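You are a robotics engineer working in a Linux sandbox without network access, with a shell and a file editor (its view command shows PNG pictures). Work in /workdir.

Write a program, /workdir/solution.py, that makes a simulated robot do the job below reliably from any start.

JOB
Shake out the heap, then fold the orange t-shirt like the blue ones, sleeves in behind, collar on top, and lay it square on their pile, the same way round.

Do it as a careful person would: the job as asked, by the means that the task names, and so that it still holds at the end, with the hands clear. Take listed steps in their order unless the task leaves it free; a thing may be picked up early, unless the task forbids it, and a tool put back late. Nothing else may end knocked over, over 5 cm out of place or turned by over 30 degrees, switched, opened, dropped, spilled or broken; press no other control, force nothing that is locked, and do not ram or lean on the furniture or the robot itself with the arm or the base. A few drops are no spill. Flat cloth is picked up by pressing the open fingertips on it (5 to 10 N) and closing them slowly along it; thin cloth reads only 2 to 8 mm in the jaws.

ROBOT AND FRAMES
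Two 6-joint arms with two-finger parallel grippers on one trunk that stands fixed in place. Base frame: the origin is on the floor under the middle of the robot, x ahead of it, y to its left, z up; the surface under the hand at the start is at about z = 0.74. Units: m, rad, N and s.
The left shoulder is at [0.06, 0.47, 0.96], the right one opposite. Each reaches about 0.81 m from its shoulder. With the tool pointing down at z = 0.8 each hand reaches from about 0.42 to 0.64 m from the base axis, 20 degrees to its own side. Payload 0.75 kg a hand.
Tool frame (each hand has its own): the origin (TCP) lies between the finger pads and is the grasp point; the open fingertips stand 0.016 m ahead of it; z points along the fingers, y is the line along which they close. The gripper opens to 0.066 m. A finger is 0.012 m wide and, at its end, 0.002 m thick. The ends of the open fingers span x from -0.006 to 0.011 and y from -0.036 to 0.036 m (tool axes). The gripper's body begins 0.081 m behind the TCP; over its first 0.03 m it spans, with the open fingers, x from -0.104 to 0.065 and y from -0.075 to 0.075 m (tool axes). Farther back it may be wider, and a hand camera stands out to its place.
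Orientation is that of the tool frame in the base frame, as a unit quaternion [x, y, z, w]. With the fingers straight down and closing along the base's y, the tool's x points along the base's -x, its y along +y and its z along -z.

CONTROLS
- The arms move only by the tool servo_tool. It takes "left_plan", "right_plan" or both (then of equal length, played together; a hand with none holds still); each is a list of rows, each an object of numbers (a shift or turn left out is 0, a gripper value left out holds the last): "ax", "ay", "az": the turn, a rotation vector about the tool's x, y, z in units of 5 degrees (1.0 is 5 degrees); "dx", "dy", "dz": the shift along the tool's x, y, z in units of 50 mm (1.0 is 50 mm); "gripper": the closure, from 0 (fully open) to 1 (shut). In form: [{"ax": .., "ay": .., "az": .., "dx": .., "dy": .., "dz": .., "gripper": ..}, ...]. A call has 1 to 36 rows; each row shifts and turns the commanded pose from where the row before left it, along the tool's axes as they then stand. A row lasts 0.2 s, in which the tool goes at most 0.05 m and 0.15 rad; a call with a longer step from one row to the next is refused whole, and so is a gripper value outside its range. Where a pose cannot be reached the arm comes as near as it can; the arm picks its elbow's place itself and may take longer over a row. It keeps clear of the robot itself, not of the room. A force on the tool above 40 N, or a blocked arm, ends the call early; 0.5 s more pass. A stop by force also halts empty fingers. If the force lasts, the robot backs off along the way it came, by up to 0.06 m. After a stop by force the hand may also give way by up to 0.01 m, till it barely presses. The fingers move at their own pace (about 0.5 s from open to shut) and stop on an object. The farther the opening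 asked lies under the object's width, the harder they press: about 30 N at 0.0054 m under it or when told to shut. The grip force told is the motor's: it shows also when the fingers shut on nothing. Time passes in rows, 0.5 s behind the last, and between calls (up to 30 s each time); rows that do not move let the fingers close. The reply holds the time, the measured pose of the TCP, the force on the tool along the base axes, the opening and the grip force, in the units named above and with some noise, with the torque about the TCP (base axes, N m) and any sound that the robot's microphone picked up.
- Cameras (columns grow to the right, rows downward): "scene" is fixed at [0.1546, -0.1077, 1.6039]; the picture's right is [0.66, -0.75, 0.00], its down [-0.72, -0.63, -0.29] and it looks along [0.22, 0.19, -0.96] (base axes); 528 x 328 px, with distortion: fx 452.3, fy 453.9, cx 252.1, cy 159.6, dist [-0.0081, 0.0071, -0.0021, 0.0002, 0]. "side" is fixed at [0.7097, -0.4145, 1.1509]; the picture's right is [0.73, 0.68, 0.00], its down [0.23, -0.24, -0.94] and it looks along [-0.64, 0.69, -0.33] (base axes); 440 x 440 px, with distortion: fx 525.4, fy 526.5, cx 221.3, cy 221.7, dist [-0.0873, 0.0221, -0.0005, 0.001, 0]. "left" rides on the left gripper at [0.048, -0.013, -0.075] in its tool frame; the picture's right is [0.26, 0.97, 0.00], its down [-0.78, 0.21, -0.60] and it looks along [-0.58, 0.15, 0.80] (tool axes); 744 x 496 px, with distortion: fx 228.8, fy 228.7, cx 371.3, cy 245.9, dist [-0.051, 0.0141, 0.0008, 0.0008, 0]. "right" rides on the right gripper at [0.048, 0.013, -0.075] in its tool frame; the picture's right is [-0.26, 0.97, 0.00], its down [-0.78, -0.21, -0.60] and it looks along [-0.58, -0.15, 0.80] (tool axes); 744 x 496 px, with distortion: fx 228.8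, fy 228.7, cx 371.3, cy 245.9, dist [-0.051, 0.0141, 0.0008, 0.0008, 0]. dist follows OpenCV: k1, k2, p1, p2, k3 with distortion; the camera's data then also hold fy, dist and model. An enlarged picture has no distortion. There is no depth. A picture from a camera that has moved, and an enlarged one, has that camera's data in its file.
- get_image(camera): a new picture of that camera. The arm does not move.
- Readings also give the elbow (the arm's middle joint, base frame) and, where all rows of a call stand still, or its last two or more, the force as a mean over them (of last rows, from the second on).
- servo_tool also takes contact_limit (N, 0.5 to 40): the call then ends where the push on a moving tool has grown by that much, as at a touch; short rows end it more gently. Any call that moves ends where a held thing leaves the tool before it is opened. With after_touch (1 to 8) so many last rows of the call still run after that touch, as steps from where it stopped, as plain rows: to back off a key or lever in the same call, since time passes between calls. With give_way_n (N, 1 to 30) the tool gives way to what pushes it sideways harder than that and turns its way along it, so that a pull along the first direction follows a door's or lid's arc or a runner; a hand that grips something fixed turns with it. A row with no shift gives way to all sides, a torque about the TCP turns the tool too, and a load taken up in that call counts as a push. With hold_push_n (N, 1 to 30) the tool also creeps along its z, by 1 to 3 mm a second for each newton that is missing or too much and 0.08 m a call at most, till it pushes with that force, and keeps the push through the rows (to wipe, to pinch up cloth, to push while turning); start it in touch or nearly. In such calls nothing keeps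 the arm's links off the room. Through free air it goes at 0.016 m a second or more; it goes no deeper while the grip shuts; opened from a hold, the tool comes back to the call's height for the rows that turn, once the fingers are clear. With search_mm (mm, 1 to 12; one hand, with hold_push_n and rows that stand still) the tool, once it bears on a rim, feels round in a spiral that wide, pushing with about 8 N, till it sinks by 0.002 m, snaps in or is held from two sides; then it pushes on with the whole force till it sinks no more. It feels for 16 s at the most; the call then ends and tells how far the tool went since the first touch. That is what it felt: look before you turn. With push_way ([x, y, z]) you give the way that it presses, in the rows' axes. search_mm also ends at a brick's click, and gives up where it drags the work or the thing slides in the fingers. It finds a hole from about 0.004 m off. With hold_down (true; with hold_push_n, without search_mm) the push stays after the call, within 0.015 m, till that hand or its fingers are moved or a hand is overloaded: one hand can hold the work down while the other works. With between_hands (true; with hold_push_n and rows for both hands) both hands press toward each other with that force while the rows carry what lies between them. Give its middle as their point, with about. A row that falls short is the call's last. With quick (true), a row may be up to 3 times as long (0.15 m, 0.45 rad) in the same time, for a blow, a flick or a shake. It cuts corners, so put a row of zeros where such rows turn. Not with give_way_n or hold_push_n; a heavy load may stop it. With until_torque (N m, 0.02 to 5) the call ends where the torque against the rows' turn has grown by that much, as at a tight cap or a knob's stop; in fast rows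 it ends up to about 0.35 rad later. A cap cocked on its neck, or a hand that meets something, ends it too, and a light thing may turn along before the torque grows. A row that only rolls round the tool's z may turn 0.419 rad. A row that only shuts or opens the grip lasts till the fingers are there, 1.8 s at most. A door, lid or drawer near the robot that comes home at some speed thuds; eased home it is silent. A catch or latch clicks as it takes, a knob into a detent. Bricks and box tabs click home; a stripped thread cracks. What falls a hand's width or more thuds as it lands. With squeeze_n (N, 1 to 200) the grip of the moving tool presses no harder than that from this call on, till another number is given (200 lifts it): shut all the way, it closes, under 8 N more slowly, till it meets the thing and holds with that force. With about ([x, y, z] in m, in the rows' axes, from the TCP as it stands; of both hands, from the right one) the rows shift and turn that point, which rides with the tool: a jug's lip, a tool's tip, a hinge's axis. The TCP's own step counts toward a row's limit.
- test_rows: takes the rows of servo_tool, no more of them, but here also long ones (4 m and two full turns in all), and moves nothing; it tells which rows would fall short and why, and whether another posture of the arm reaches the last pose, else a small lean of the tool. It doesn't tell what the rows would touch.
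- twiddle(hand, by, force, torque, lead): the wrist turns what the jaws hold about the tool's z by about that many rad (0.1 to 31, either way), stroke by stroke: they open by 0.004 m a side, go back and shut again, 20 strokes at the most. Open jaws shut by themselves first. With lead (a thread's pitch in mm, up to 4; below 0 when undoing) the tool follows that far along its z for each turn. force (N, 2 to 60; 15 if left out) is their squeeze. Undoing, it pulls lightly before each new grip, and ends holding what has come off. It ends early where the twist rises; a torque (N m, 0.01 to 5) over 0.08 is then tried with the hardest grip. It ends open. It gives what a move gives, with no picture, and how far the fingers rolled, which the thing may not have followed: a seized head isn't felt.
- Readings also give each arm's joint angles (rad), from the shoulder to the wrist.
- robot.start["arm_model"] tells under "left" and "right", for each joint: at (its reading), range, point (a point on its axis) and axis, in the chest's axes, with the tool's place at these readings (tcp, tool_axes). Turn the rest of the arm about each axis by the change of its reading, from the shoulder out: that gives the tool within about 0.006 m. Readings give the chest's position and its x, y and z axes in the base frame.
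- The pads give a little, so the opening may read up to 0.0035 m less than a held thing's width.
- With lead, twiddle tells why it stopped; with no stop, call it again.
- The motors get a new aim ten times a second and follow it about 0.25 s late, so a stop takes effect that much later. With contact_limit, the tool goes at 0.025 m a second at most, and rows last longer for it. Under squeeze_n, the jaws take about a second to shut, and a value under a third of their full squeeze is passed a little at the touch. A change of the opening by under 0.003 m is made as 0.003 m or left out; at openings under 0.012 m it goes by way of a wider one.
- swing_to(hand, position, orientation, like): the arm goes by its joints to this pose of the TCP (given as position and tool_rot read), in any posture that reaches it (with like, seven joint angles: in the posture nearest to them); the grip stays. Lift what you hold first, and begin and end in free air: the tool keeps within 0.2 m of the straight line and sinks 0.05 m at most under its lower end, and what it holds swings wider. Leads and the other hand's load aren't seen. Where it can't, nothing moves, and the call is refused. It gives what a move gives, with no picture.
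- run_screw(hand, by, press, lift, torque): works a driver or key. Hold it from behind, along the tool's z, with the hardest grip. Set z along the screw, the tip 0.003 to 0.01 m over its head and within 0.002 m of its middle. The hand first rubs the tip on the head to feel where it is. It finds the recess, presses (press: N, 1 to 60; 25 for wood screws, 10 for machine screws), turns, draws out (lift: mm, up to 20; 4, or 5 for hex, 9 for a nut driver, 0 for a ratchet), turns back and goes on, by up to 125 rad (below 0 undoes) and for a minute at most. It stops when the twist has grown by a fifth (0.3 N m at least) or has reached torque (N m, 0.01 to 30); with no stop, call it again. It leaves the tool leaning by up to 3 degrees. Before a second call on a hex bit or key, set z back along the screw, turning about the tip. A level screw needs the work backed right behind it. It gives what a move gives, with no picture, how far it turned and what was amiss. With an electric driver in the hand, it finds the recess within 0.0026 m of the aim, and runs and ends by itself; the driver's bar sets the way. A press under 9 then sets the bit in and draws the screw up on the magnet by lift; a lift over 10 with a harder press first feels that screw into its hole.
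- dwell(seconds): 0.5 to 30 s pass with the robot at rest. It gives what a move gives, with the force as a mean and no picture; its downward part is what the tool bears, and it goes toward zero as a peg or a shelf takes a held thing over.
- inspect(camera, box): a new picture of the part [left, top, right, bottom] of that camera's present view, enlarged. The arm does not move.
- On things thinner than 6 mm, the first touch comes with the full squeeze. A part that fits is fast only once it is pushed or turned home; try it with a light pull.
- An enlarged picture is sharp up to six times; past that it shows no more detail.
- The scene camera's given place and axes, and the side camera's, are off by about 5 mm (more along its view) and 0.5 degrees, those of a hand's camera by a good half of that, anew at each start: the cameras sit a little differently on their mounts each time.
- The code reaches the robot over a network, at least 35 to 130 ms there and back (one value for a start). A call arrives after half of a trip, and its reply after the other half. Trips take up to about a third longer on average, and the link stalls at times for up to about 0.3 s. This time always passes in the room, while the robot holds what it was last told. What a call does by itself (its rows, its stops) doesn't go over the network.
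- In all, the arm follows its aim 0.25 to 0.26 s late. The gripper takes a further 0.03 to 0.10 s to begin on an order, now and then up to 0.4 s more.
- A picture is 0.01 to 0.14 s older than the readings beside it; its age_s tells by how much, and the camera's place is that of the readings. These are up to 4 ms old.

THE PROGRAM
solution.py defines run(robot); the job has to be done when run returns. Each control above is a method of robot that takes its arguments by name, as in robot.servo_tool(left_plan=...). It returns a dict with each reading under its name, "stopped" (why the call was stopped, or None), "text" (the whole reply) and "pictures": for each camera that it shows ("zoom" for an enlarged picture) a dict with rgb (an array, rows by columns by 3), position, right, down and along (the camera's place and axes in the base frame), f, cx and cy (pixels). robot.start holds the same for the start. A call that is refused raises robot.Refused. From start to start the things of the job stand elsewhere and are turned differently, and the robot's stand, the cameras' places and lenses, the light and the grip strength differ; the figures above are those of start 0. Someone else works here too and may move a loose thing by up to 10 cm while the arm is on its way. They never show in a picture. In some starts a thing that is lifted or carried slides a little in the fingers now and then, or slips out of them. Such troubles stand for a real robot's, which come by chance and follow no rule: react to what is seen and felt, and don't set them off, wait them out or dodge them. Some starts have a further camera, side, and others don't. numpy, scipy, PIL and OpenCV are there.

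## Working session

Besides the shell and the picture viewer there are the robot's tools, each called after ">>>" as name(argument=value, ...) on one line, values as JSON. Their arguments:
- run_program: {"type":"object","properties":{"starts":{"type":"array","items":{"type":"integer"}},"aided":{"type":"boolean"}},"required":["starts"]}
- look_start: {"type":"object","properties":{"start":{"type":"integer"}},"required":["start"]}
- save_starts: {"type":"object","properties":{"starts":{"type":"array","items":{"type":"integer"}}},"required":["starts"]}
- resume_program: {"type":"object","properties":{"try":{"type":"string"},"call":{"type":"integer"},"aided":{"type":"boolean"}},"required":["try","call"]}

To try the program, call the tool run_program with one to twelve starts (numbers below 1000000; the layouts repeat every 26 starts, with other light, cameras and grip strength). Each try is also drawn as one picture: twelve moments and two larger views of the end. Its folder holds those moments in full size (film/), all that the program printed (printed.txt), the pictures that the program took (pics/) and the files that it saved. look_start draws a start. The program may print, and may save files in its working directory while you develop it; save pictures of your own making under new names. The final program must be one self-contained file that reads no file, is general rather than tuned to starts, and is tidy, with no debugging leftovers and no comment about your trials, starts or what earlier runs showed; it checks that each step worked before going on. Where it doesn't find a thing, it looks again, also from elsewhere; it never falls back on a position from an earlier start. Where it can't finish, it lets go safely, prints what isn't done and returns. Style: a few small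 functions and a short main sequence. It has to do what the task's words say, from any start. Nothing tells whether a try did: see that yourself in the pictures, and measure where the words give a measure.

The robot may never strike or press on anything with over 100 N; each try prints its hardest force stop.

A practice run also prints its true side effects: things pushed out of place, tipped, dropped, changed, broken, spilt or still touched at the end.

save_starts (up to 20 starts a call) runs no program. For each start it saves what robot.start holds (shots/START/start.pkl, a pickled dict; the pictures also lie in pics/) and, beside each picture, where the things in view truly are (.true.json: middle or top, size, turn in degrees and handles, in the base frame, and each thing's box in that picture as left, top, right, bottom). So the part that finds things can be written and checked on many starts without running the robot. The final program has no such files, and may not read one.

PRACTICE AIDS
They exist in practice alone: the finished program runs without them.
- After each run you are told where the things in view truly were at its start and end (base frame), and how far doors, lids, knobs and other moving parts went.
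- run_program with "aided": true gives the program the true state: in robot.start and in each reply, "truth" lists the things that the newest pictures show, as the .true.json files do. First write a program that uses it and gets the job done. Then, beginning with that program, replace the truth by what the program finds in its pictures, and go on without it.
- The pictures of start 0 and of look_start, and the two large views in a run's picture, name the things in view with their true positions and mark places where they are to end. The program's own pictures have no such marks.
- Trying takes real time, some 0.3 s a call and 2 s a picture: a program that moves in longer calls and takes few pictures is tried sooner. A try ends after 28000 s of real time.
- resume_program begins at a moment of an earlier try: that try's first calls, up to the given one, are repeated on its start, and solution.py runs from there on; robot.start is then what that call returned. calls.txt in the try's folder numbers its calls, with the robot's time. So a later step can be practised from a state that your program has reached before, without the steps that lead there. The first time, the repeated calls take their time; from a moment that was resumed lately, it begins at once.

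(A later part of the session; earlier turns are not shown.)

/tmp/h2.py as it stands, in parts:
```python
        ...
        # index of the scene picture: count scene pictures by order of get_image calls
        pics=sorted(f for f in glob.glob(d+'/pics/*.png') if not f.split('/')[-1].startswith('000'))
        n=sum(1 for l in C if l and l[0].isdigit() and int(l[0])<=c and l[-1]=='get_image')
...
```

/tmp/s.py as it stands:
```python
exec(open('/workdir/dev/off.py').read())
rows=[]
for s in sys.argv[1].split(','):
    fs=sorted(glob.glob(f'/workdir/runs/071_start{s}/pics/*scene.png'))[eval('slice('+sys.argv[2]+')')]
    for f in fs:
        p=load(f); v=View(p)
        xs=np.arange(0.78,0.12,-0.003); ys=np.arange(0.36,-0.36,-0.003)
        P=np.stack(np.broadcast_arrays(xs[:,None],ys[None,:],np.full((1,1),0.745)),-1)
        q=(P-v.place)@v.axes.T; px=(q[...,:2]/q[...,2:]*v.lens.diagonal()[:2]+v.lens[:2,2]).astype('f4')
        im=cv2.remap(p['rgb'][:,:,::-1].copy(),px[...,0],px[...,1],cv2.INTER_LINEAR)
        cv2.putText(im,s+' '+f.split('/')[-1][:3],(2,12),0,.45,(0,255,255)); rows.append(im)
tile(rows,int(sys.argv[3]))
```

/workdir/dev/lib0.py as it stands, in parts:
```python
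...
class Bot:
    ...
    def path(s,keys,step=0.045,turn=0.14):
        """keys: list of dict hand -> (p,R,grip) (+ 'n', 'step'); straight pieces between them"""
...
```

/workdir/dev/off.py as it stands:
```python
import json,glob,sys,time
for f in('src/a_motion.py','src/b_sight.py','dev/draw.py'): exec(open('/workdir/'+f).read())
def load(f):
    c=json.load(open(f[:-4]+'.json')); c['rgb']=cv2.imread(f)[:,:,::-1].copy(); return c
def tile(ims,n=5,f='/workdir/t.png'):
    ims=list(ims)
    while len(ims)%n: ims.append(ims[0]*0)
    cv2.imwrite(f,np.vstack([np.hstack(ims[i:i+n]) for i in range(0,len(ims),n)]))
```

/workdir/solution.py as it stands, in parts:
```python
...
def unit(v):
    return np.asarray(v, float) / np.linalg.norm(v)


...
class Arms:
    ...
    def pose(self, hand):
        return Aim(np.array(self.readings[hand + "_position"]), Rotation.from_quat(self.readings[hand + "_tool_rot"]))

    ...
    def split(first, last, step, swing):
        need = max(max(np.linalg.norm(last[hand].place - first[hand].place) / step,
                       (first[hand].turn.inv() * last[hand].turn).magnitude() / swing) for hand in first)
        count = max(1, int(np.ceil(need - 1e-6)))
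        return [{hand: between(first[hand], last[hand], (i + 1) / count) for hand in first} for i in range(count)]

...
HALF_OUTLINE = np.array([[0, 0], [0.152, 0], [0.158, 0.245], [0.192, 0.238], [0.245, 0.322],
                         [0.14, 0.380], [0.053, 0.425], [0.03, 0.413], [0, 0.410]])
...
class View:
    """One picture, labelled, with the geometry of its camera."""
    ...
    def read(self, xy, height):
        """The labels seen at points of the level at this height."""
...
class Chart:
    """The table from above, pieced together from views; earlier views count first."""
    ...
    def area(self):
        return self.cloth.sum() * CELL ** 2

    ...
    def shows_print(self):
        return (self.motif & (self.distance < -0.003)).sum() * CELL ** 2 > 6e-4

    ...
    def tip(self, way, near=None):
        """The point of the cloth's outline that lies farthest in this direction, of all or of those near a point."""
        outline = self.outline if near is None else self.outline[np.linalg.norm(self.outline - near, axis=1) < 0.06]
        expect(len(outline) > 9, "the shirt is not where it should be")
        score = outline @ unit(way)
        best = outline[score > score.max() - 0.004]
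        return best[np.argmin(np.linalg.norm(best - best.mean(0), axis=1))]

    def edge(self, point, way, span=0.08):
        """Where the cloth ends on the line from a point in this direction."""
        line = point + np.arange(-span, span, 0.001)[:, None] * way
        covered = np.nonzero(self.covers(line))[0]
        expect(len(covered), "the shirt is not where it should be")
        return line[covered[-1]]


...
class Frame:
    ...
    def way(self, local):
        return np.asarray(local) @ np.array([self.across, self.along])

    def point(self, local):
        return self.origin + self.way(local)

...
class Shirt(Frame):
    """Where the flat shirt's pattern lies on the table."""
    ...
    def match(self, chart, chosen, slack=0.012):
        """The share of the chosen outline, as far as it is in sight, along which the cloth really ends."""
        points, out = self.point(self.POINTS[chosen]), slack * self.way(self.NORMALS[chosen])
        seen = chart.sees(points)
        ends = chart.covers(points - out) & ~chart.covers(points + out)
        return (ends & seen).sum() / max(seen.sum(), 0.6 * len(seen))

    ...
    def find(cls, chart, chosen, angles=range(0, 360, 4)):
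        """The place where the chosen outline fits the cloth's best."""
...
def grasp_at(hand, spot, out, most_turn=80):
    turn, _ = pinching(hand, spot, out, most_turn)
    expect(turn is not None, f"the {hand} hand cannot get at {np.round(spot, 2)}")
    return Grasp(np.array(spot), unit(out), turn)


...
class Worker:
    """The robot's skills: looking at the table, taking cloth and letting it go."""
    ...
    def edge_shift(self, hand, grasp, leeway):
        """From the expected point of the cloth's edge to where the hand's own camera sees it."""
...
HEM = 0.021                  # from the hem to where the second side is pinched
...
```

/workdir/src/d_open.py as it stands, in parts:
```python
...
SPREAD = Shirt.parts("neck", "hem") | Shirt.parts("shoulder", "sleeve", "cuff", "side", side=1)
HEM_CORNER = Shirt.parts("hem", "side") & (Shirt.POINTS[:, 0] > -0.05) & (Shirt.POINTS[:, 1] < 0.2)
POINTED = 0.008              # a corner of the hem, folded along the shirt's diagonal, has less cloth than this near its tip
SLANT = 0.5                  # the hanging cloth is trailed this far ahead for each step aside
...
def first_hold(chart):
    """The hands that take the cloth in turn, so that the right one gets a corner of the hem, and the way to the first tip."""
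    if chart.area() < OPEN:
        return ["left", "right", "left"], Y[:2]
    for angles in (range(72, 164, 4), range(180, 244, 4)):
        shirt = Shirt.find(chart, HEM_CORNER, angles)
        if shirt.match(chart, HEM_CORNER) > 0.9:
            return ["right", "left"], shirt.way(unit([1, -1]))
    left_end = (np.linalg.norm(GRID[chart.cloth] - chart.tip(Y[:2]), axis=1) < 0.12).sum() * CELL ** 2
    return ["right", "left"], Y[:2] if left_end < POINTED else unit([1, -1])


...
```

View /workdir/t.png

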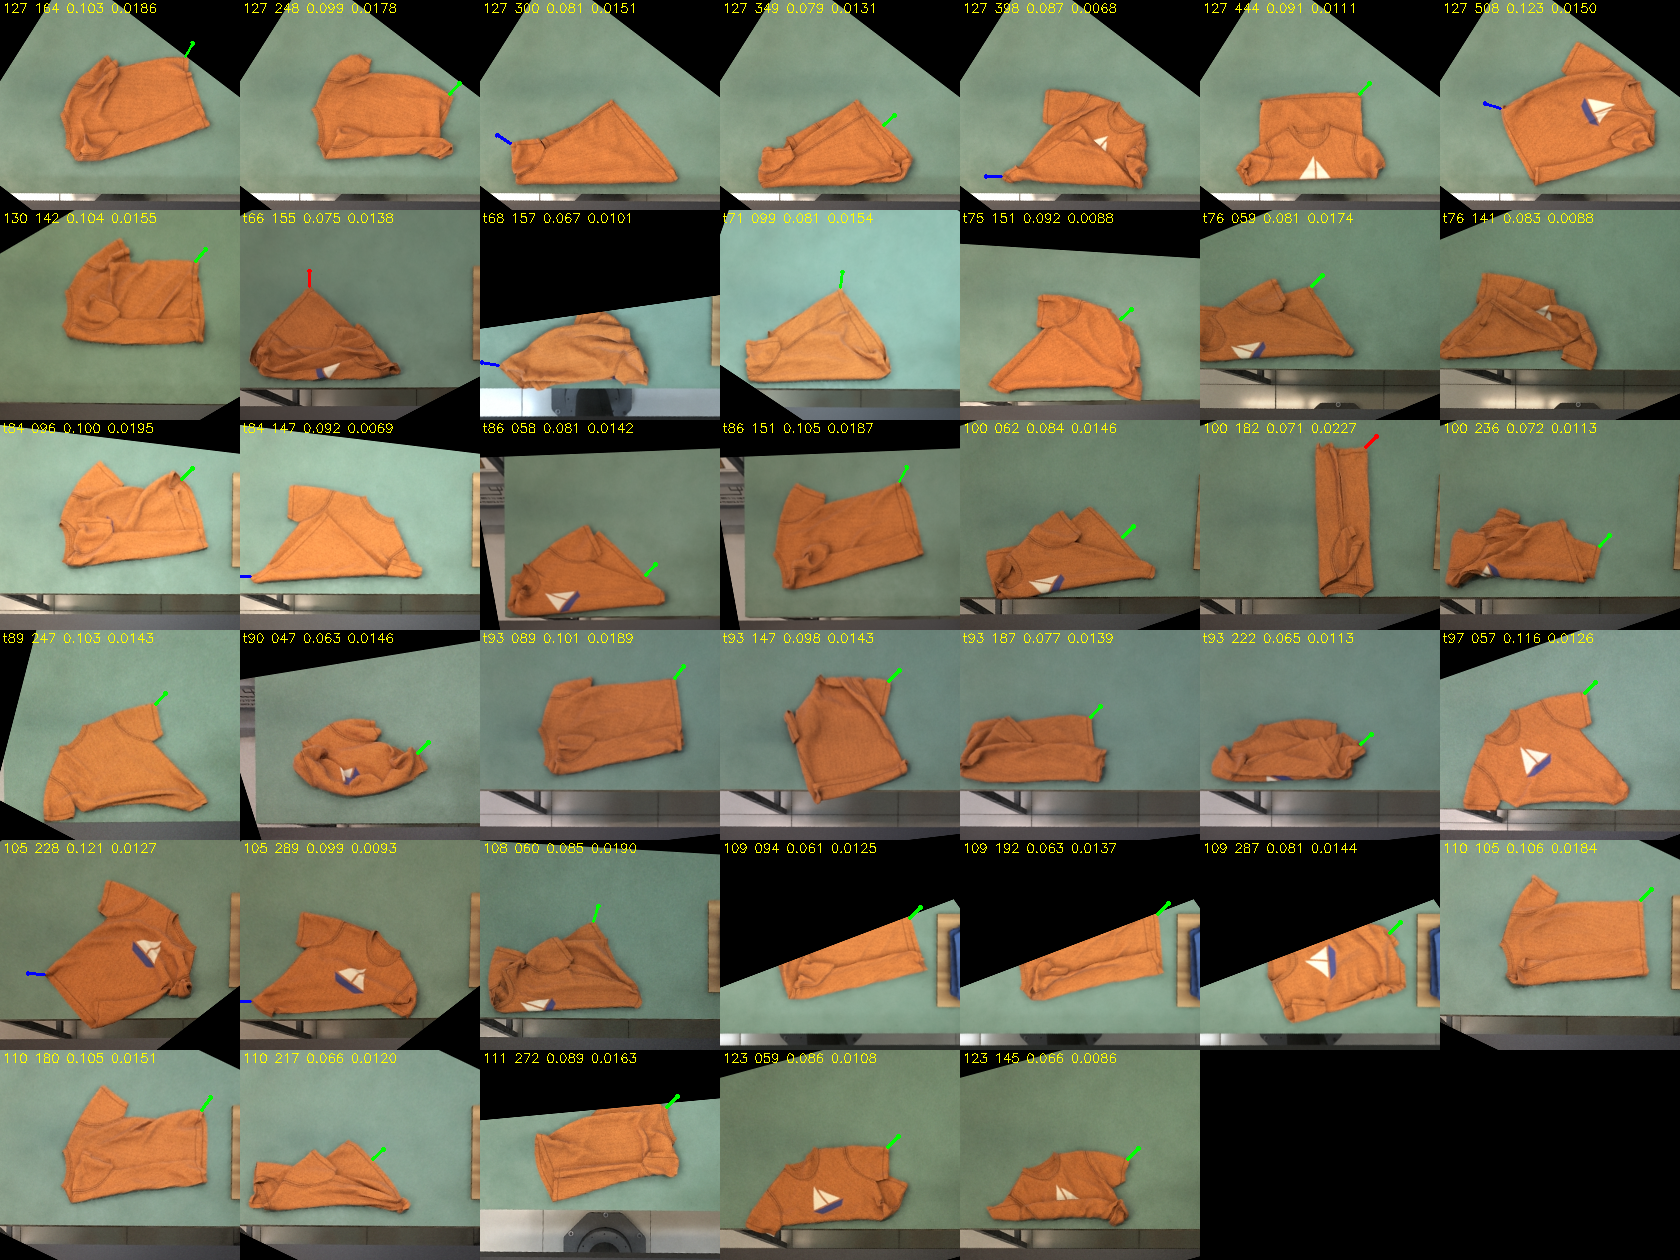

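```bash
cd /workdir && python - <<'E'
def sub(f,a,b):
    s=open(f).read(); assert s.count(a)==1,(f,a,s.count(a)); open(f,'w').write(s.replace(a,b))
sub('src/d_open.py','''        if shirt.match(chart, HEM_CORNER) > 0.9:
            return ["right", "left"], shirt.way(unit([1, -1]))
''','''        way = shirt.way(unit([1, -1]))
        if shirt.match(chart, HEM_CORNER) > 0.9 and np.linalg.norm(chart.tip(way) - shirt.point(HALF_OUTLINE[1])) < 0.04:
            return ["right", "left"], way
''')
sub('src/d_open.py','else unit([1, -1])','else unit([2, -1])')
sub('src/d_open.py','POINTED = 0.008  ','POINTED = 0.0098 ')
E
./mkfinal; timeout 400 python /tmp/h2.py; cat > /tmp/q2.py <<'E'
import sys,glob,json,cv2,numpy as np
sys.path.insert(0,'/workdir')
from solution import *
def load(f):
    c=json.load(open(f[:-4]+'.json')); c['rgb']=cv2.imread(f)[:,:,::-1].copy(); return c
out=[]
for d in sorted(glob.glob('/workdir/runs/06[6789]_start*')+glob.glob('/workdir/runs/071_start*')):
    fs=sorted(glob.glob(d+'/pics/*.png')); names=[f.split('/')[-1][4:-4] for f in fs]
    for i in range(2,len(fs)):
        if names[i]=='right' and names[i-1]=='left' and int(fs[i][-13:-10])==int(fs[i-1][-12:-9])+1:
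            p=load(fs[i])
            if p['position'][2]>0.9 or p['position'][0]<0.5: continue
            j=max(k for k in range(i) if names[k]=='scene')
            ch=Chart([View(load(fs[j]))])
            if ch.shows_print() or ch.area()>0.125 or ch.area()<0.09: continue
            shirt=Shirt.find(ch,SPREAD,range(88,120,4))
            try: side=grasp_at("right", ch.edge(shirt.point([0.152, HEM]), shirt.across, 0.04), shirt.across, 50)
            except Trouble as e: out.append(d[-3:]+':(%s)'%e); continue
            w=Worker.__new__(Worker); w.view=lambda h:View(p)
            try:
                s=w.edge_shift('right',side._replace(corner=-HEM*shirt.along),0.045); w.edge_shift('right',side,0.045)
                out.append('%s:%.0f/%.0f'%(d[-3:],s@shirt.across*1000,s@shirt.along*1000))
            except Trouble as e: out.append(d[-3:]+':TROUBLE')
print('  '.join(out))
E
timeout 300 python /tmp/q2.py; python -m pyflakes solution.py 2>&1 | head; sed -n '/^def first_hold/,/^def shake_out/p' solution.py; awk 'length>135' solution.py | wc -l
```

```text
1367 solution.py
68 0.1273810863494873
t77:-12/3  t78:-5/-6  t79:4/2  t80:10/-11  t81:4/-9  t82:-1/1  t83:1/1  t85:31/9  t87:-9/-10  t88:-11/-8  100:-6/5  100:-18/13  101:7/-1  t89:-4/-0  t89:1/19  t90:-4/3  t91:-13/7  t92:-5/-2  t94:-11/5  t94:18/30  t94:-11/-7  t96:10/-5  t97:5/7  t98:-21/-19  t99:-3/-2  102:-6/5  104:7/-1  105:-4/-12  106:-2/-10  107:6/-5  108:-0/-13  111:14/11  112:-15/-15  113:6/2  114:3/3  115:6/-5  116:-3/9  117:-22/-11  118:5/-1  119:-0/8  120:5/2  122:8/-9  123:4/-3  124:-9/-4  125:-7/-10  126:8/2  127:-3/8  127:-4/12  127:-2/14  127:-1/14  127:-2/14  128:-11/-12  129:-11/20  130:-5/13  130:-7/11  130:-7/8  130:-5/16  130:-4/18  130:-5/7  131:-8/-3  132:-14/-4  132:-16/-3  133:2/16  134:-16/-17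  135:-24/-5  135:-28/10  136:10/-15
python3.13: No module named pyflakes
def first_hold(chart):
    """The hands that take the cloth in turn, so that the right one gets a corner of the hem, and the way to the first tip."""
    if chart.area() < OPEN:
        return ["left", "right", "left"], Y[:2]
    for angles in (range(72, 164, 4), range(180, 244, 4)):
        shirt = Shirt.find(chart, HEM_CORNER, angles)
        way = shirt.way(unit([1, -1]))
        if shirt.match(chart, HEM_CORNER) > 0.9 and np.linalg.norm(chart.tip(way) - shirt.point(HALF_OUTLINE[1])) < 0.04:
            return ["right", "left"], way
    left_end = (np.linalg.norm(GRID[chart.cloth] - chart.tip(Y[:2]), axis=1) < 0.12).sum() * CELL ** 2
    return ["right", "left"], Y[:2] if left_end < POINTED else unit([2, -1])


def take_far_corners(worker):
    """Let the cloth hang from each hand in turn while the other takes its lowest corner."""
    chart = worker.survey()
    hands, way = first_hold(chart)
    if way[1] * SIDE[hands[1]] > 0.6 or not handy_tip(chart, hands[0], way, SIDE[hands[0]] * Y[:2]):
        take_tip(worker, hands[1], way)
        bring_over(worker, hands[1])
        way = SIDE[hands[0]] * Y[:2]
    take_tip(worker, hands[0], way)
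    for hand in hands[:-1]:
        if worker.arms.holds(OTHER[hand]):
            worker.let_go([OTHER[hand]])
            worker.retire([OTHER[hand]])
        take_tip(worker, OTHER[hand], hang_out(worker, hand))
    worker.rise(hands[-1:], 0.1)


def shake_out(worker, _):
0
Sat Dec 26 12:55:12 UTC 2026
```

View /workdir/t.png

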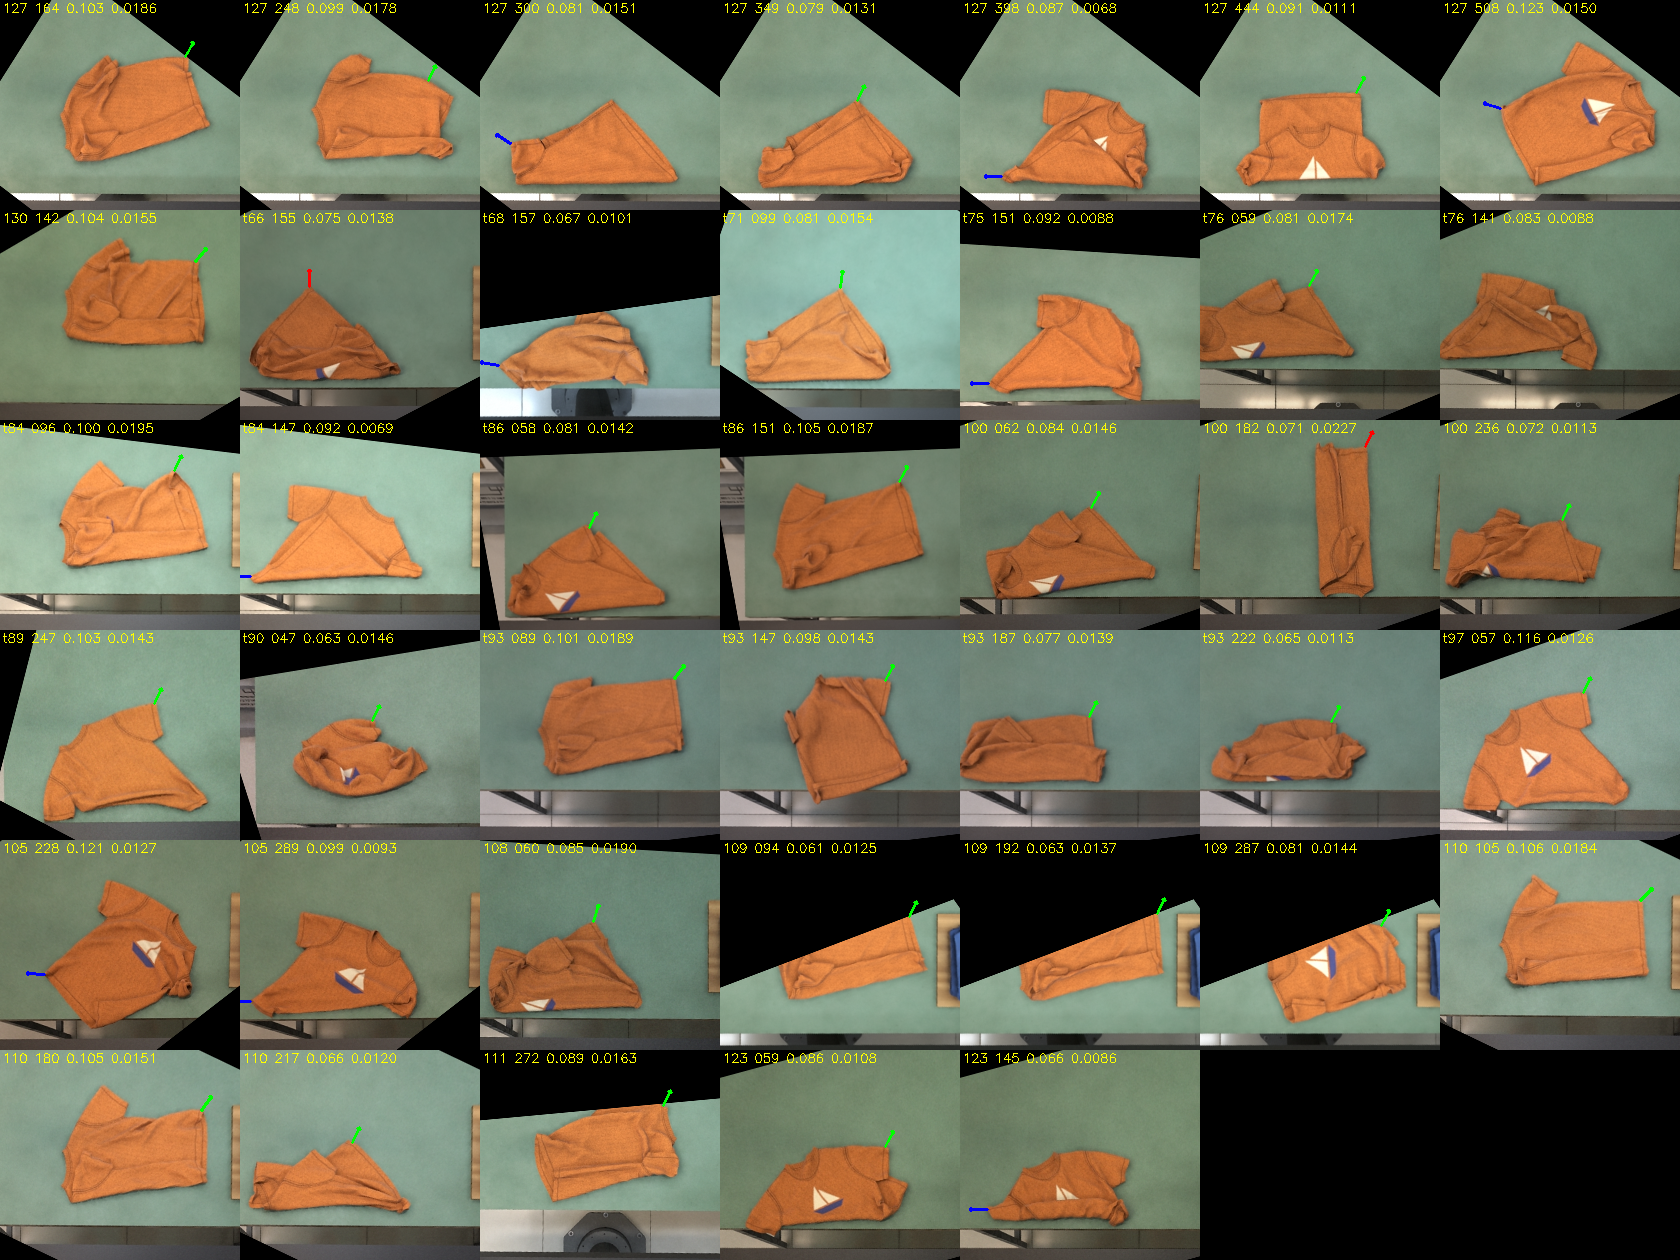

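>>> run_program(starts=[137,138,139,140,141,142,143,144,145,146])

```text
start 137: the program ran to its end; ended at 656 s after 493 calls; force stops 0; side effects: none; picture: runs/072_start137/film.png
truly, at the start (base frame, m): orange t-shirt middle [0.436, -0.065, 0.774], its own corners (two of the hem, then the upper outer ends) [[0.367, -0.055, 0.742], [0.423, -0.064, 0.741], [0.451, -0.162, 0.741], [0.388, 0.025, 0.745]], the middle of its top edge [0.526, -0.083, 0.742], 21% lying open
truly, at the end (base frame, m): orange t-shirt middle [0.411, 0.075, 0.747], its own corners (two of the hem, then the upper outer ends) [[0.597, -0.052, 0.747], [0.56, 0.245, 0.747], [0.324, 0.297, 0.758], [0.372, -0.148, 0.749]], the middle of its top edge [0.44, 0.087, 0.746], 63% lying open; folded blue t-shirt middle [0.504, -0.515, 0.779], turned -91.0 degrees; folded blue t-shirt middle [0.514, -0.513, 0.758], turned -94.0 degrees; pile board middle [0.509, -0.51, 0.744], turned -92.0 degrees
While laying it on the pile: the shirt is not folded neatly.
While spreading it and folding its first side in: the shirt has not fallen open.
While spreading it and folding its first side in: the shirt has not fallen open.
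While spreading it and folding its first side in: the shirt has not fallen open.
While spreading it and folding its first side in: the shirt has not fallen open.
While spreading it and folding its first side in: the shirt is not where it should be.
While spreading it and folding its first side in: the shirt is not where it should be.
While spreading it and folding its first side in: the shirt has not fallen open.
Not done: spreading it and folding its first side in; folding its second side in; turning it; folding it in half; laying it on the pile; squaring it with the pile.

start 138: the program ran to its end; ended at 202 s after 155 calls; force stops 0; side effects: none; picture: runs/072_start138/film.png
truly, at the start (base frame, m): orange t-shirt middle [0.325, -0.16, 0.774], its own corners (two of the hem, then the upper outer ends) [[0.257, -0.17, 0.742], [0.312, -0.163, 0.741], [0.367, -0.248, 0.741], [0.254, -0.088, 0.745]], the middle of its top edge [0.417, -0.152, 0.742], 21% lying open; folded blue t-shirt middle [0.413, -0.608, 0.779], turned -89.0 degrees; folded blue t-shirt middle [0.423, -0.604, 0.758], turned -91.0 degrees; pile board middle [0.418, -0.603, 0.744], turned -90.0 degrees
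truly, at the end (base frame, m): orange t-shirt middle [0.385, -0.611, 0.803], its own corners (two of the hem, then the upper outer ends) [[0.464, -0.545, 0.799], [0.448, -0.648, 0.795], [0.366, -0.649, 0.805], [0.37, -0.576, 0.799]], the middle of its top edge [0.506, -0.611, 0.791], 29% lying open
The shirt lies folded on the pile.

start 139: the program ran to its end; ended at 209 s after 151 calls; force stops 0; side effects: none; picture: runs/072_start139/film.png
truly, at the start (base frame, m): orange t-shirt middle [0.379, 0.093, 0.774], its own corners (two of the hem, then the upper outer ends) [[0.31, 0.099, 0.742], [0.366, 0.093, 0.741], [0.397, -0.004, 0.741], [0.328, 0.18, 0.745]], the middle of its top edge [0.47, 0.078, 0.742], 21% lying open
truly, at the end (base frame, m): orange t-shirt middle [0.453, -0.449, 0.803], its own corners (two of the hem, then the upper outer ends) [[0.557, -0.413, 0.793], [0.542, -0.481, 0.795], [0.518, -0.433, 0.802], [0.403, -0.464, 0.799]], the middle of its top edge [0.567, -0.424, 0.794], 28% lying open; folded blue t-shirt middle [0.463, -0.457, 0.779], turned -89.0 degrees; folded blue t-shirt middle [0.473, -0.453, 0.758], turned -91.0 degrees; pile board middle [0.468, -0.452, 0.744], turned -90.0 degrees
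The shirt lies folded on the pile.

start 140: the program ran to its end; ended at 202 s after 153 calls; force stops 0; side effects: none; picture: runs/072_start140/film.png
truly, at the start (base frame, m): orange t-shirt middle [0.335, 0.108, 0.774], its own corners (two of the hem, then the upper outer ends) [[0.267, 0.12, 0.742], [0.322, 0.11, 0.741], [0.346, 0.011, 0.741], [0.291, 0.199, 0.745]], the middle of its top edge [0.425, 0.087, 0.742], 21% lying open; folded blue t-shirt middle [0.413, -0.408, 0.779], turned -89.0 degrees; folded blue t-shirt middle [0.423, -0.403, 0.758], turned -91.0 degrees; pile board middle [0.418, -0.403, 0.744], turned -90.0 degrees
truly, at the end (base frame, m): orange t-shirt middle [0.402, -0.414, 0.803], its own corners (two of the hem, then the upper outer ends) [[0.484, -0.37, 0.799], [0.479, -0.447, 0.798], [0.415, -0.403, 0.794], [0.378, -0.373, 0.803]], the middle of its top edge [0.524, -0.419, 0.789], 29% lying open; folded blue t-shirt middle [0.405, -0.419, 0.779], turned -93.0 degrees; folded blue t-shirt middle [0.422, -0.406, 0.758], turned -92.0 degrees; pile board middle [0.418, -0.403, 0.744], turned -90.0 degrees
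The shirt lies folded on the pile.

start 141: the program ran to its end; ended at 198 s after 156 calls; force stops 0; side effects: none; picture: runs/072_start141/film.png
truly, at the start (base frame, m): orange t-shirt middle [0.326, 0.001, 0.774], its own corners (two of the hem, then the upper outer ends) [[0.256, 0.001, 0.742], [0.313, 0.001, 0.741], [0.354, -0.092, 0.741], [0.265, 0.083, 0.745]], the middle of its top edge [0.418, -0.004, 0.742], 21% lying open; folded blue t-shirt middle [0.413, -0.558, 0.779], turned -89.0 degrees
truly, at the end (base frame, m): orange t-shirt middle [0.414, -0.557, 0.803], its own corners (two of the hem, then the upper outer ends) [[0.498, -0.531, 0.799], [0.497, -0.572, 0.795], [0.448, -0.52, 0.817], [0.39, -0.556, 0.795]], the middle of its top edge [0.534, -0.555, 0.788], 28% lying open; folded blue t-shirt middle [0.413, -0.558, 0.779], turned -89.0 degrees; folded blue t-shirt middle [0.423, -0.553, 0.758], turned -91.0 degrees; pile board middle [0.418, -0.553, 0.744], turned -90.0 degrees
The shirt lies folded on the pile.

start 142: the program ran to its end; ended at 752 s after 539 calls; force stops 0; side effects: none; picture: runs/072_start142/film.png
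truly, at the start (base frame, m): orange t-shirt middle [0.347, -0.174, 0.774], its own corners (two of the hem, then the upper outer ends) [[0.277, -0.174, 0.742], [0.334, -0.175, 0.741], [0.375, -0.268, 0.741], [0.287, -0.092, 0.745]], the middle of its top edge [0.439, -0.179, 0.742], 21% lying open; folded blue t-shirt middle [0.419, -0.616, 0.779], turned -89.0 degrees; folded blue t-shirt middle [0.429, -0.612, 0.758], turned -92.0 degrees; pile board middle [0.424, -0.612, 0.744], turned -90.0 degrees
truly, at the end (base frame, m): orange t-shirt middle [0.368, 0.067, 0.749], its own corners (two of the hem, then the upper outer ends) [[0.341, -0.066, 0.742], [0.406, -0.125, 0.746], [0.582, 0.035, 0.749], [0.182, 0.202, 0.742]], the middle of its top edge [0.431, 0.242, 0.756], 73% lying open
While squaring it with the pile: the shirt does not lie square on the pile.
While spreading it and folding its first side in: the shirt has not fallen open.
While spreading it and folding its first side in: the shirt is not where it should be.
While spreading it and folding its first side in: the shirt has not fallen open.
While spreading it and folding its first side in: the shirt has not fallen open.
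While spreading it and folding its first side in: the shirt has not fallen open.
While spreading it and folding its first side in: the shirt has not fallen open.
While spreading it and folding its first side in: the shirt has not fallen open.
Not done: spreading it and folding its first side in; folding its second side in; turning it; folding it in half; laying it on the pile; squaring it with the pile.

start 143: the program ran to its end; ended at 206 s after 153 calls; force stops 0; side effects: none; picture: runs/072_start143/film.png
truly, at the start (base frame, m): orange t-shirt middle [0.39, -0.108, 0.774], its own corners (two of the hem, then the upper outer ends) [[0.322, -0.118, 0.742], [0.377, -0.11, 0.741], [0.432, -0.196, 0.741], [0.319, -0.035, 0.745]], the middle of its top edge [0.482, -0.1, 0.742], 21% lying open
truly, at the end (base frame, m): orange t-shirt middle [0.442, -0.562, 0.803], its own corners (two of the hem, then the upper outer ends) [[0.517, -0.535, 0.798], [0.526, -0.575, 0.796], [0.492, -0.518, 0.814], [0.426, -0.554, 0.8]], the middle of its top edge [0.561, -0.561, 0.791], 27% lying open; folded blue t-shirt middle [0.449, -0.563, 0.779], turned -89.0 degrees; folded blue t-shirt middle [0.461, -0.559, 0.758], turned -91.0 degrees; pile board middle [0.456, -0.558, 0.744], turned -90.0 degrees
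The shirt lies folded on the pile.

start 144: the program ran to its end; ended at 201 s after 155 calls; force stops 0; side effects: none; picture: runs/072_start144/film.png
truly, at the start (base frame, m): orange t-shirt middle [0.398, 0.003, 0.774], its own corners (two of the hem, then the upper outer ends) [[0.328, 0.0, 0.742], [0.384, 0.001, 0.741], [0.43, -0.09, 0.741], [0.334, 0.082, 0.745]], the middle of its top edge [0.49, 0.001, 0.742], 21% lying open; folded blue t-shirt middle [0.463, -0.458, 0.779], turned -89.0 degrees
truly, at the end (base frame, m): orange t-shirt middle [0.456, -0.469, 0.802], its own corners (two of the hem, then the upper outer ends) [[0.547, -0.435, 0.798], [0.548, -0.49, 0.798], [0.505, -0.454, 0.818], [0.438, -0.48, 0.803]], the middle of its top edge [0.562, -0.474, 0.794], 27% lying open; folded blue t-shirt middle [0.463, -0.458, 0.779], turned -89.0 degrees; folded blue t-shirt middle [0.473, -0.453, 0.758], turned -91.0 degrees; pile board middle [0.468, -0.453, 0.744], turned -90.0 degrees
The shirt lies folded on the pile.

start 145: the program ran to its end; ended at 321 s after 231 calls; force stops 0; side effects: none; picture: runs/072_start145/film.png
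truly, at the start (base frame, m): orange t-shirt middle [0.447, 0.0, 0.774], its own corners (two of the hem, then the upper outer ends) [[0.377, 0.002, 0.742], [0.434, 0.0, 0.741], [0.473, -0.094, 0.741], [0.389, 0.083, 0.745]], the middle of its top edge [0.538, -0.008, 0.742], 21% lying open
truly, at the end (base frame, m): orange t-shirt middle [0.496, -0.5, 0.803], its own corners (two of the hem, then the upper outer ends) [[0.587, -0.451, 0.796], [0.601, -0.553, 0.794], [0.482, -0.527, 0.795], [0.448, -0.511, 0.799]], the middle of its top edge [0.612, -0.497, 0.794], 28% lying open; pile board middle [0.507, -0.502, 0.744], turned -94.0 degrees
While spreading it and folding its first side in: the shirt has not fallen open.
While spreading it and folding its first side in: the shirt has not fallen open.
The shirt lies folded on the pile.

start 146: the program ran to its end; ended at 212 s after 155 calls; force stops 0; side effects: none; picture: runs/072_start146/film.png
truly, at the start (base frame, m): orange t-shirt middle [0.388, -0.018, 0.774], its own corners (two of the hem, then the upper outer ends) [[0.319, -0.027, 0.742], [0.375, -0.02, 0.741], [0.429, -0.107, 0.741], [0.318, 0.055, 0.745]], the middle of its top edge [0.48, -0.011, 0.742], 21% lying open; folded blue t-shirt middle [0.451, -0.463, 0.779], turned -90.0 degrees; folded blue t-shirt middle [0.461, -0.46, 0.758], turned -92.0 degrees
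truly, at the end (base frame, m): orange t-shirt middle [0.447, -0.469, 0.802], its own corners (two of the hem, then the upper outer ends) [[0.529, -0.433, 0.799], [0.528, -0.478, 0.803], [0.489, -0.432, 0.816], [0.438, -0.463, 0.8]], the middle of its top edge [0.561, -0.471, 0.791], 28% lying open; folded blue t-shirt middle [0.451, -0.463, 0.779], turned -90.0 degrees; folded blue t-shirt middle [0.461, -0.46, 0.758], turned -92.0 degrees; pile board middle [0.457, -0.458, 0.744], turned -91.0 degrees
The shirt lies folded on the pile.
```

```bash
cd /workdir && cat > /tmp/m3.py <<'E'
exec(open('/workdir/dev/off.py').read())
tiles=[]
for s in (138,139,140,141,143,144,145,146):
    f=sorted(glob.glob(f'/workdir/runs/072_start{s}/pics/*right.png'))[-1]
    im=cv2.imread(f); hsv=cv2.cvtColor(im,cv2.COLOR_BGR2HSV)
    m=((hsv[...,0]<16)&(hsv[...,1]>130)&(hsv[...,2]>90)).astype(np.uint8)
    n,l,st,c=cv2.connectedComponentsWithStats(m); k=1+st[1:,4].argmax(); cx,cy=c[k].astype(int)
    crop=cv2.copyMakeBorder(im,120,120,120,120,0)[cy:cy+240,cx:cx+240]
    crop=cv2.resize(crop,(360,360),interpolation=cv2.INTER_CUBIC); cv2.putText(crop,str(s),(2,14),0,.5,(0,255,255)); tiles.append(crop)
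tile(tiles,4,'/workdir/t_end.png')
E
python /tmp/m3.py; sed 's/071_start/072_start/; s/-0.003)/-0.004)/g' /tmp/s.py > /tmp/s2.py; python /tmp/s2.py 137,142 "14,None" 11
```

```text
(no output)
```

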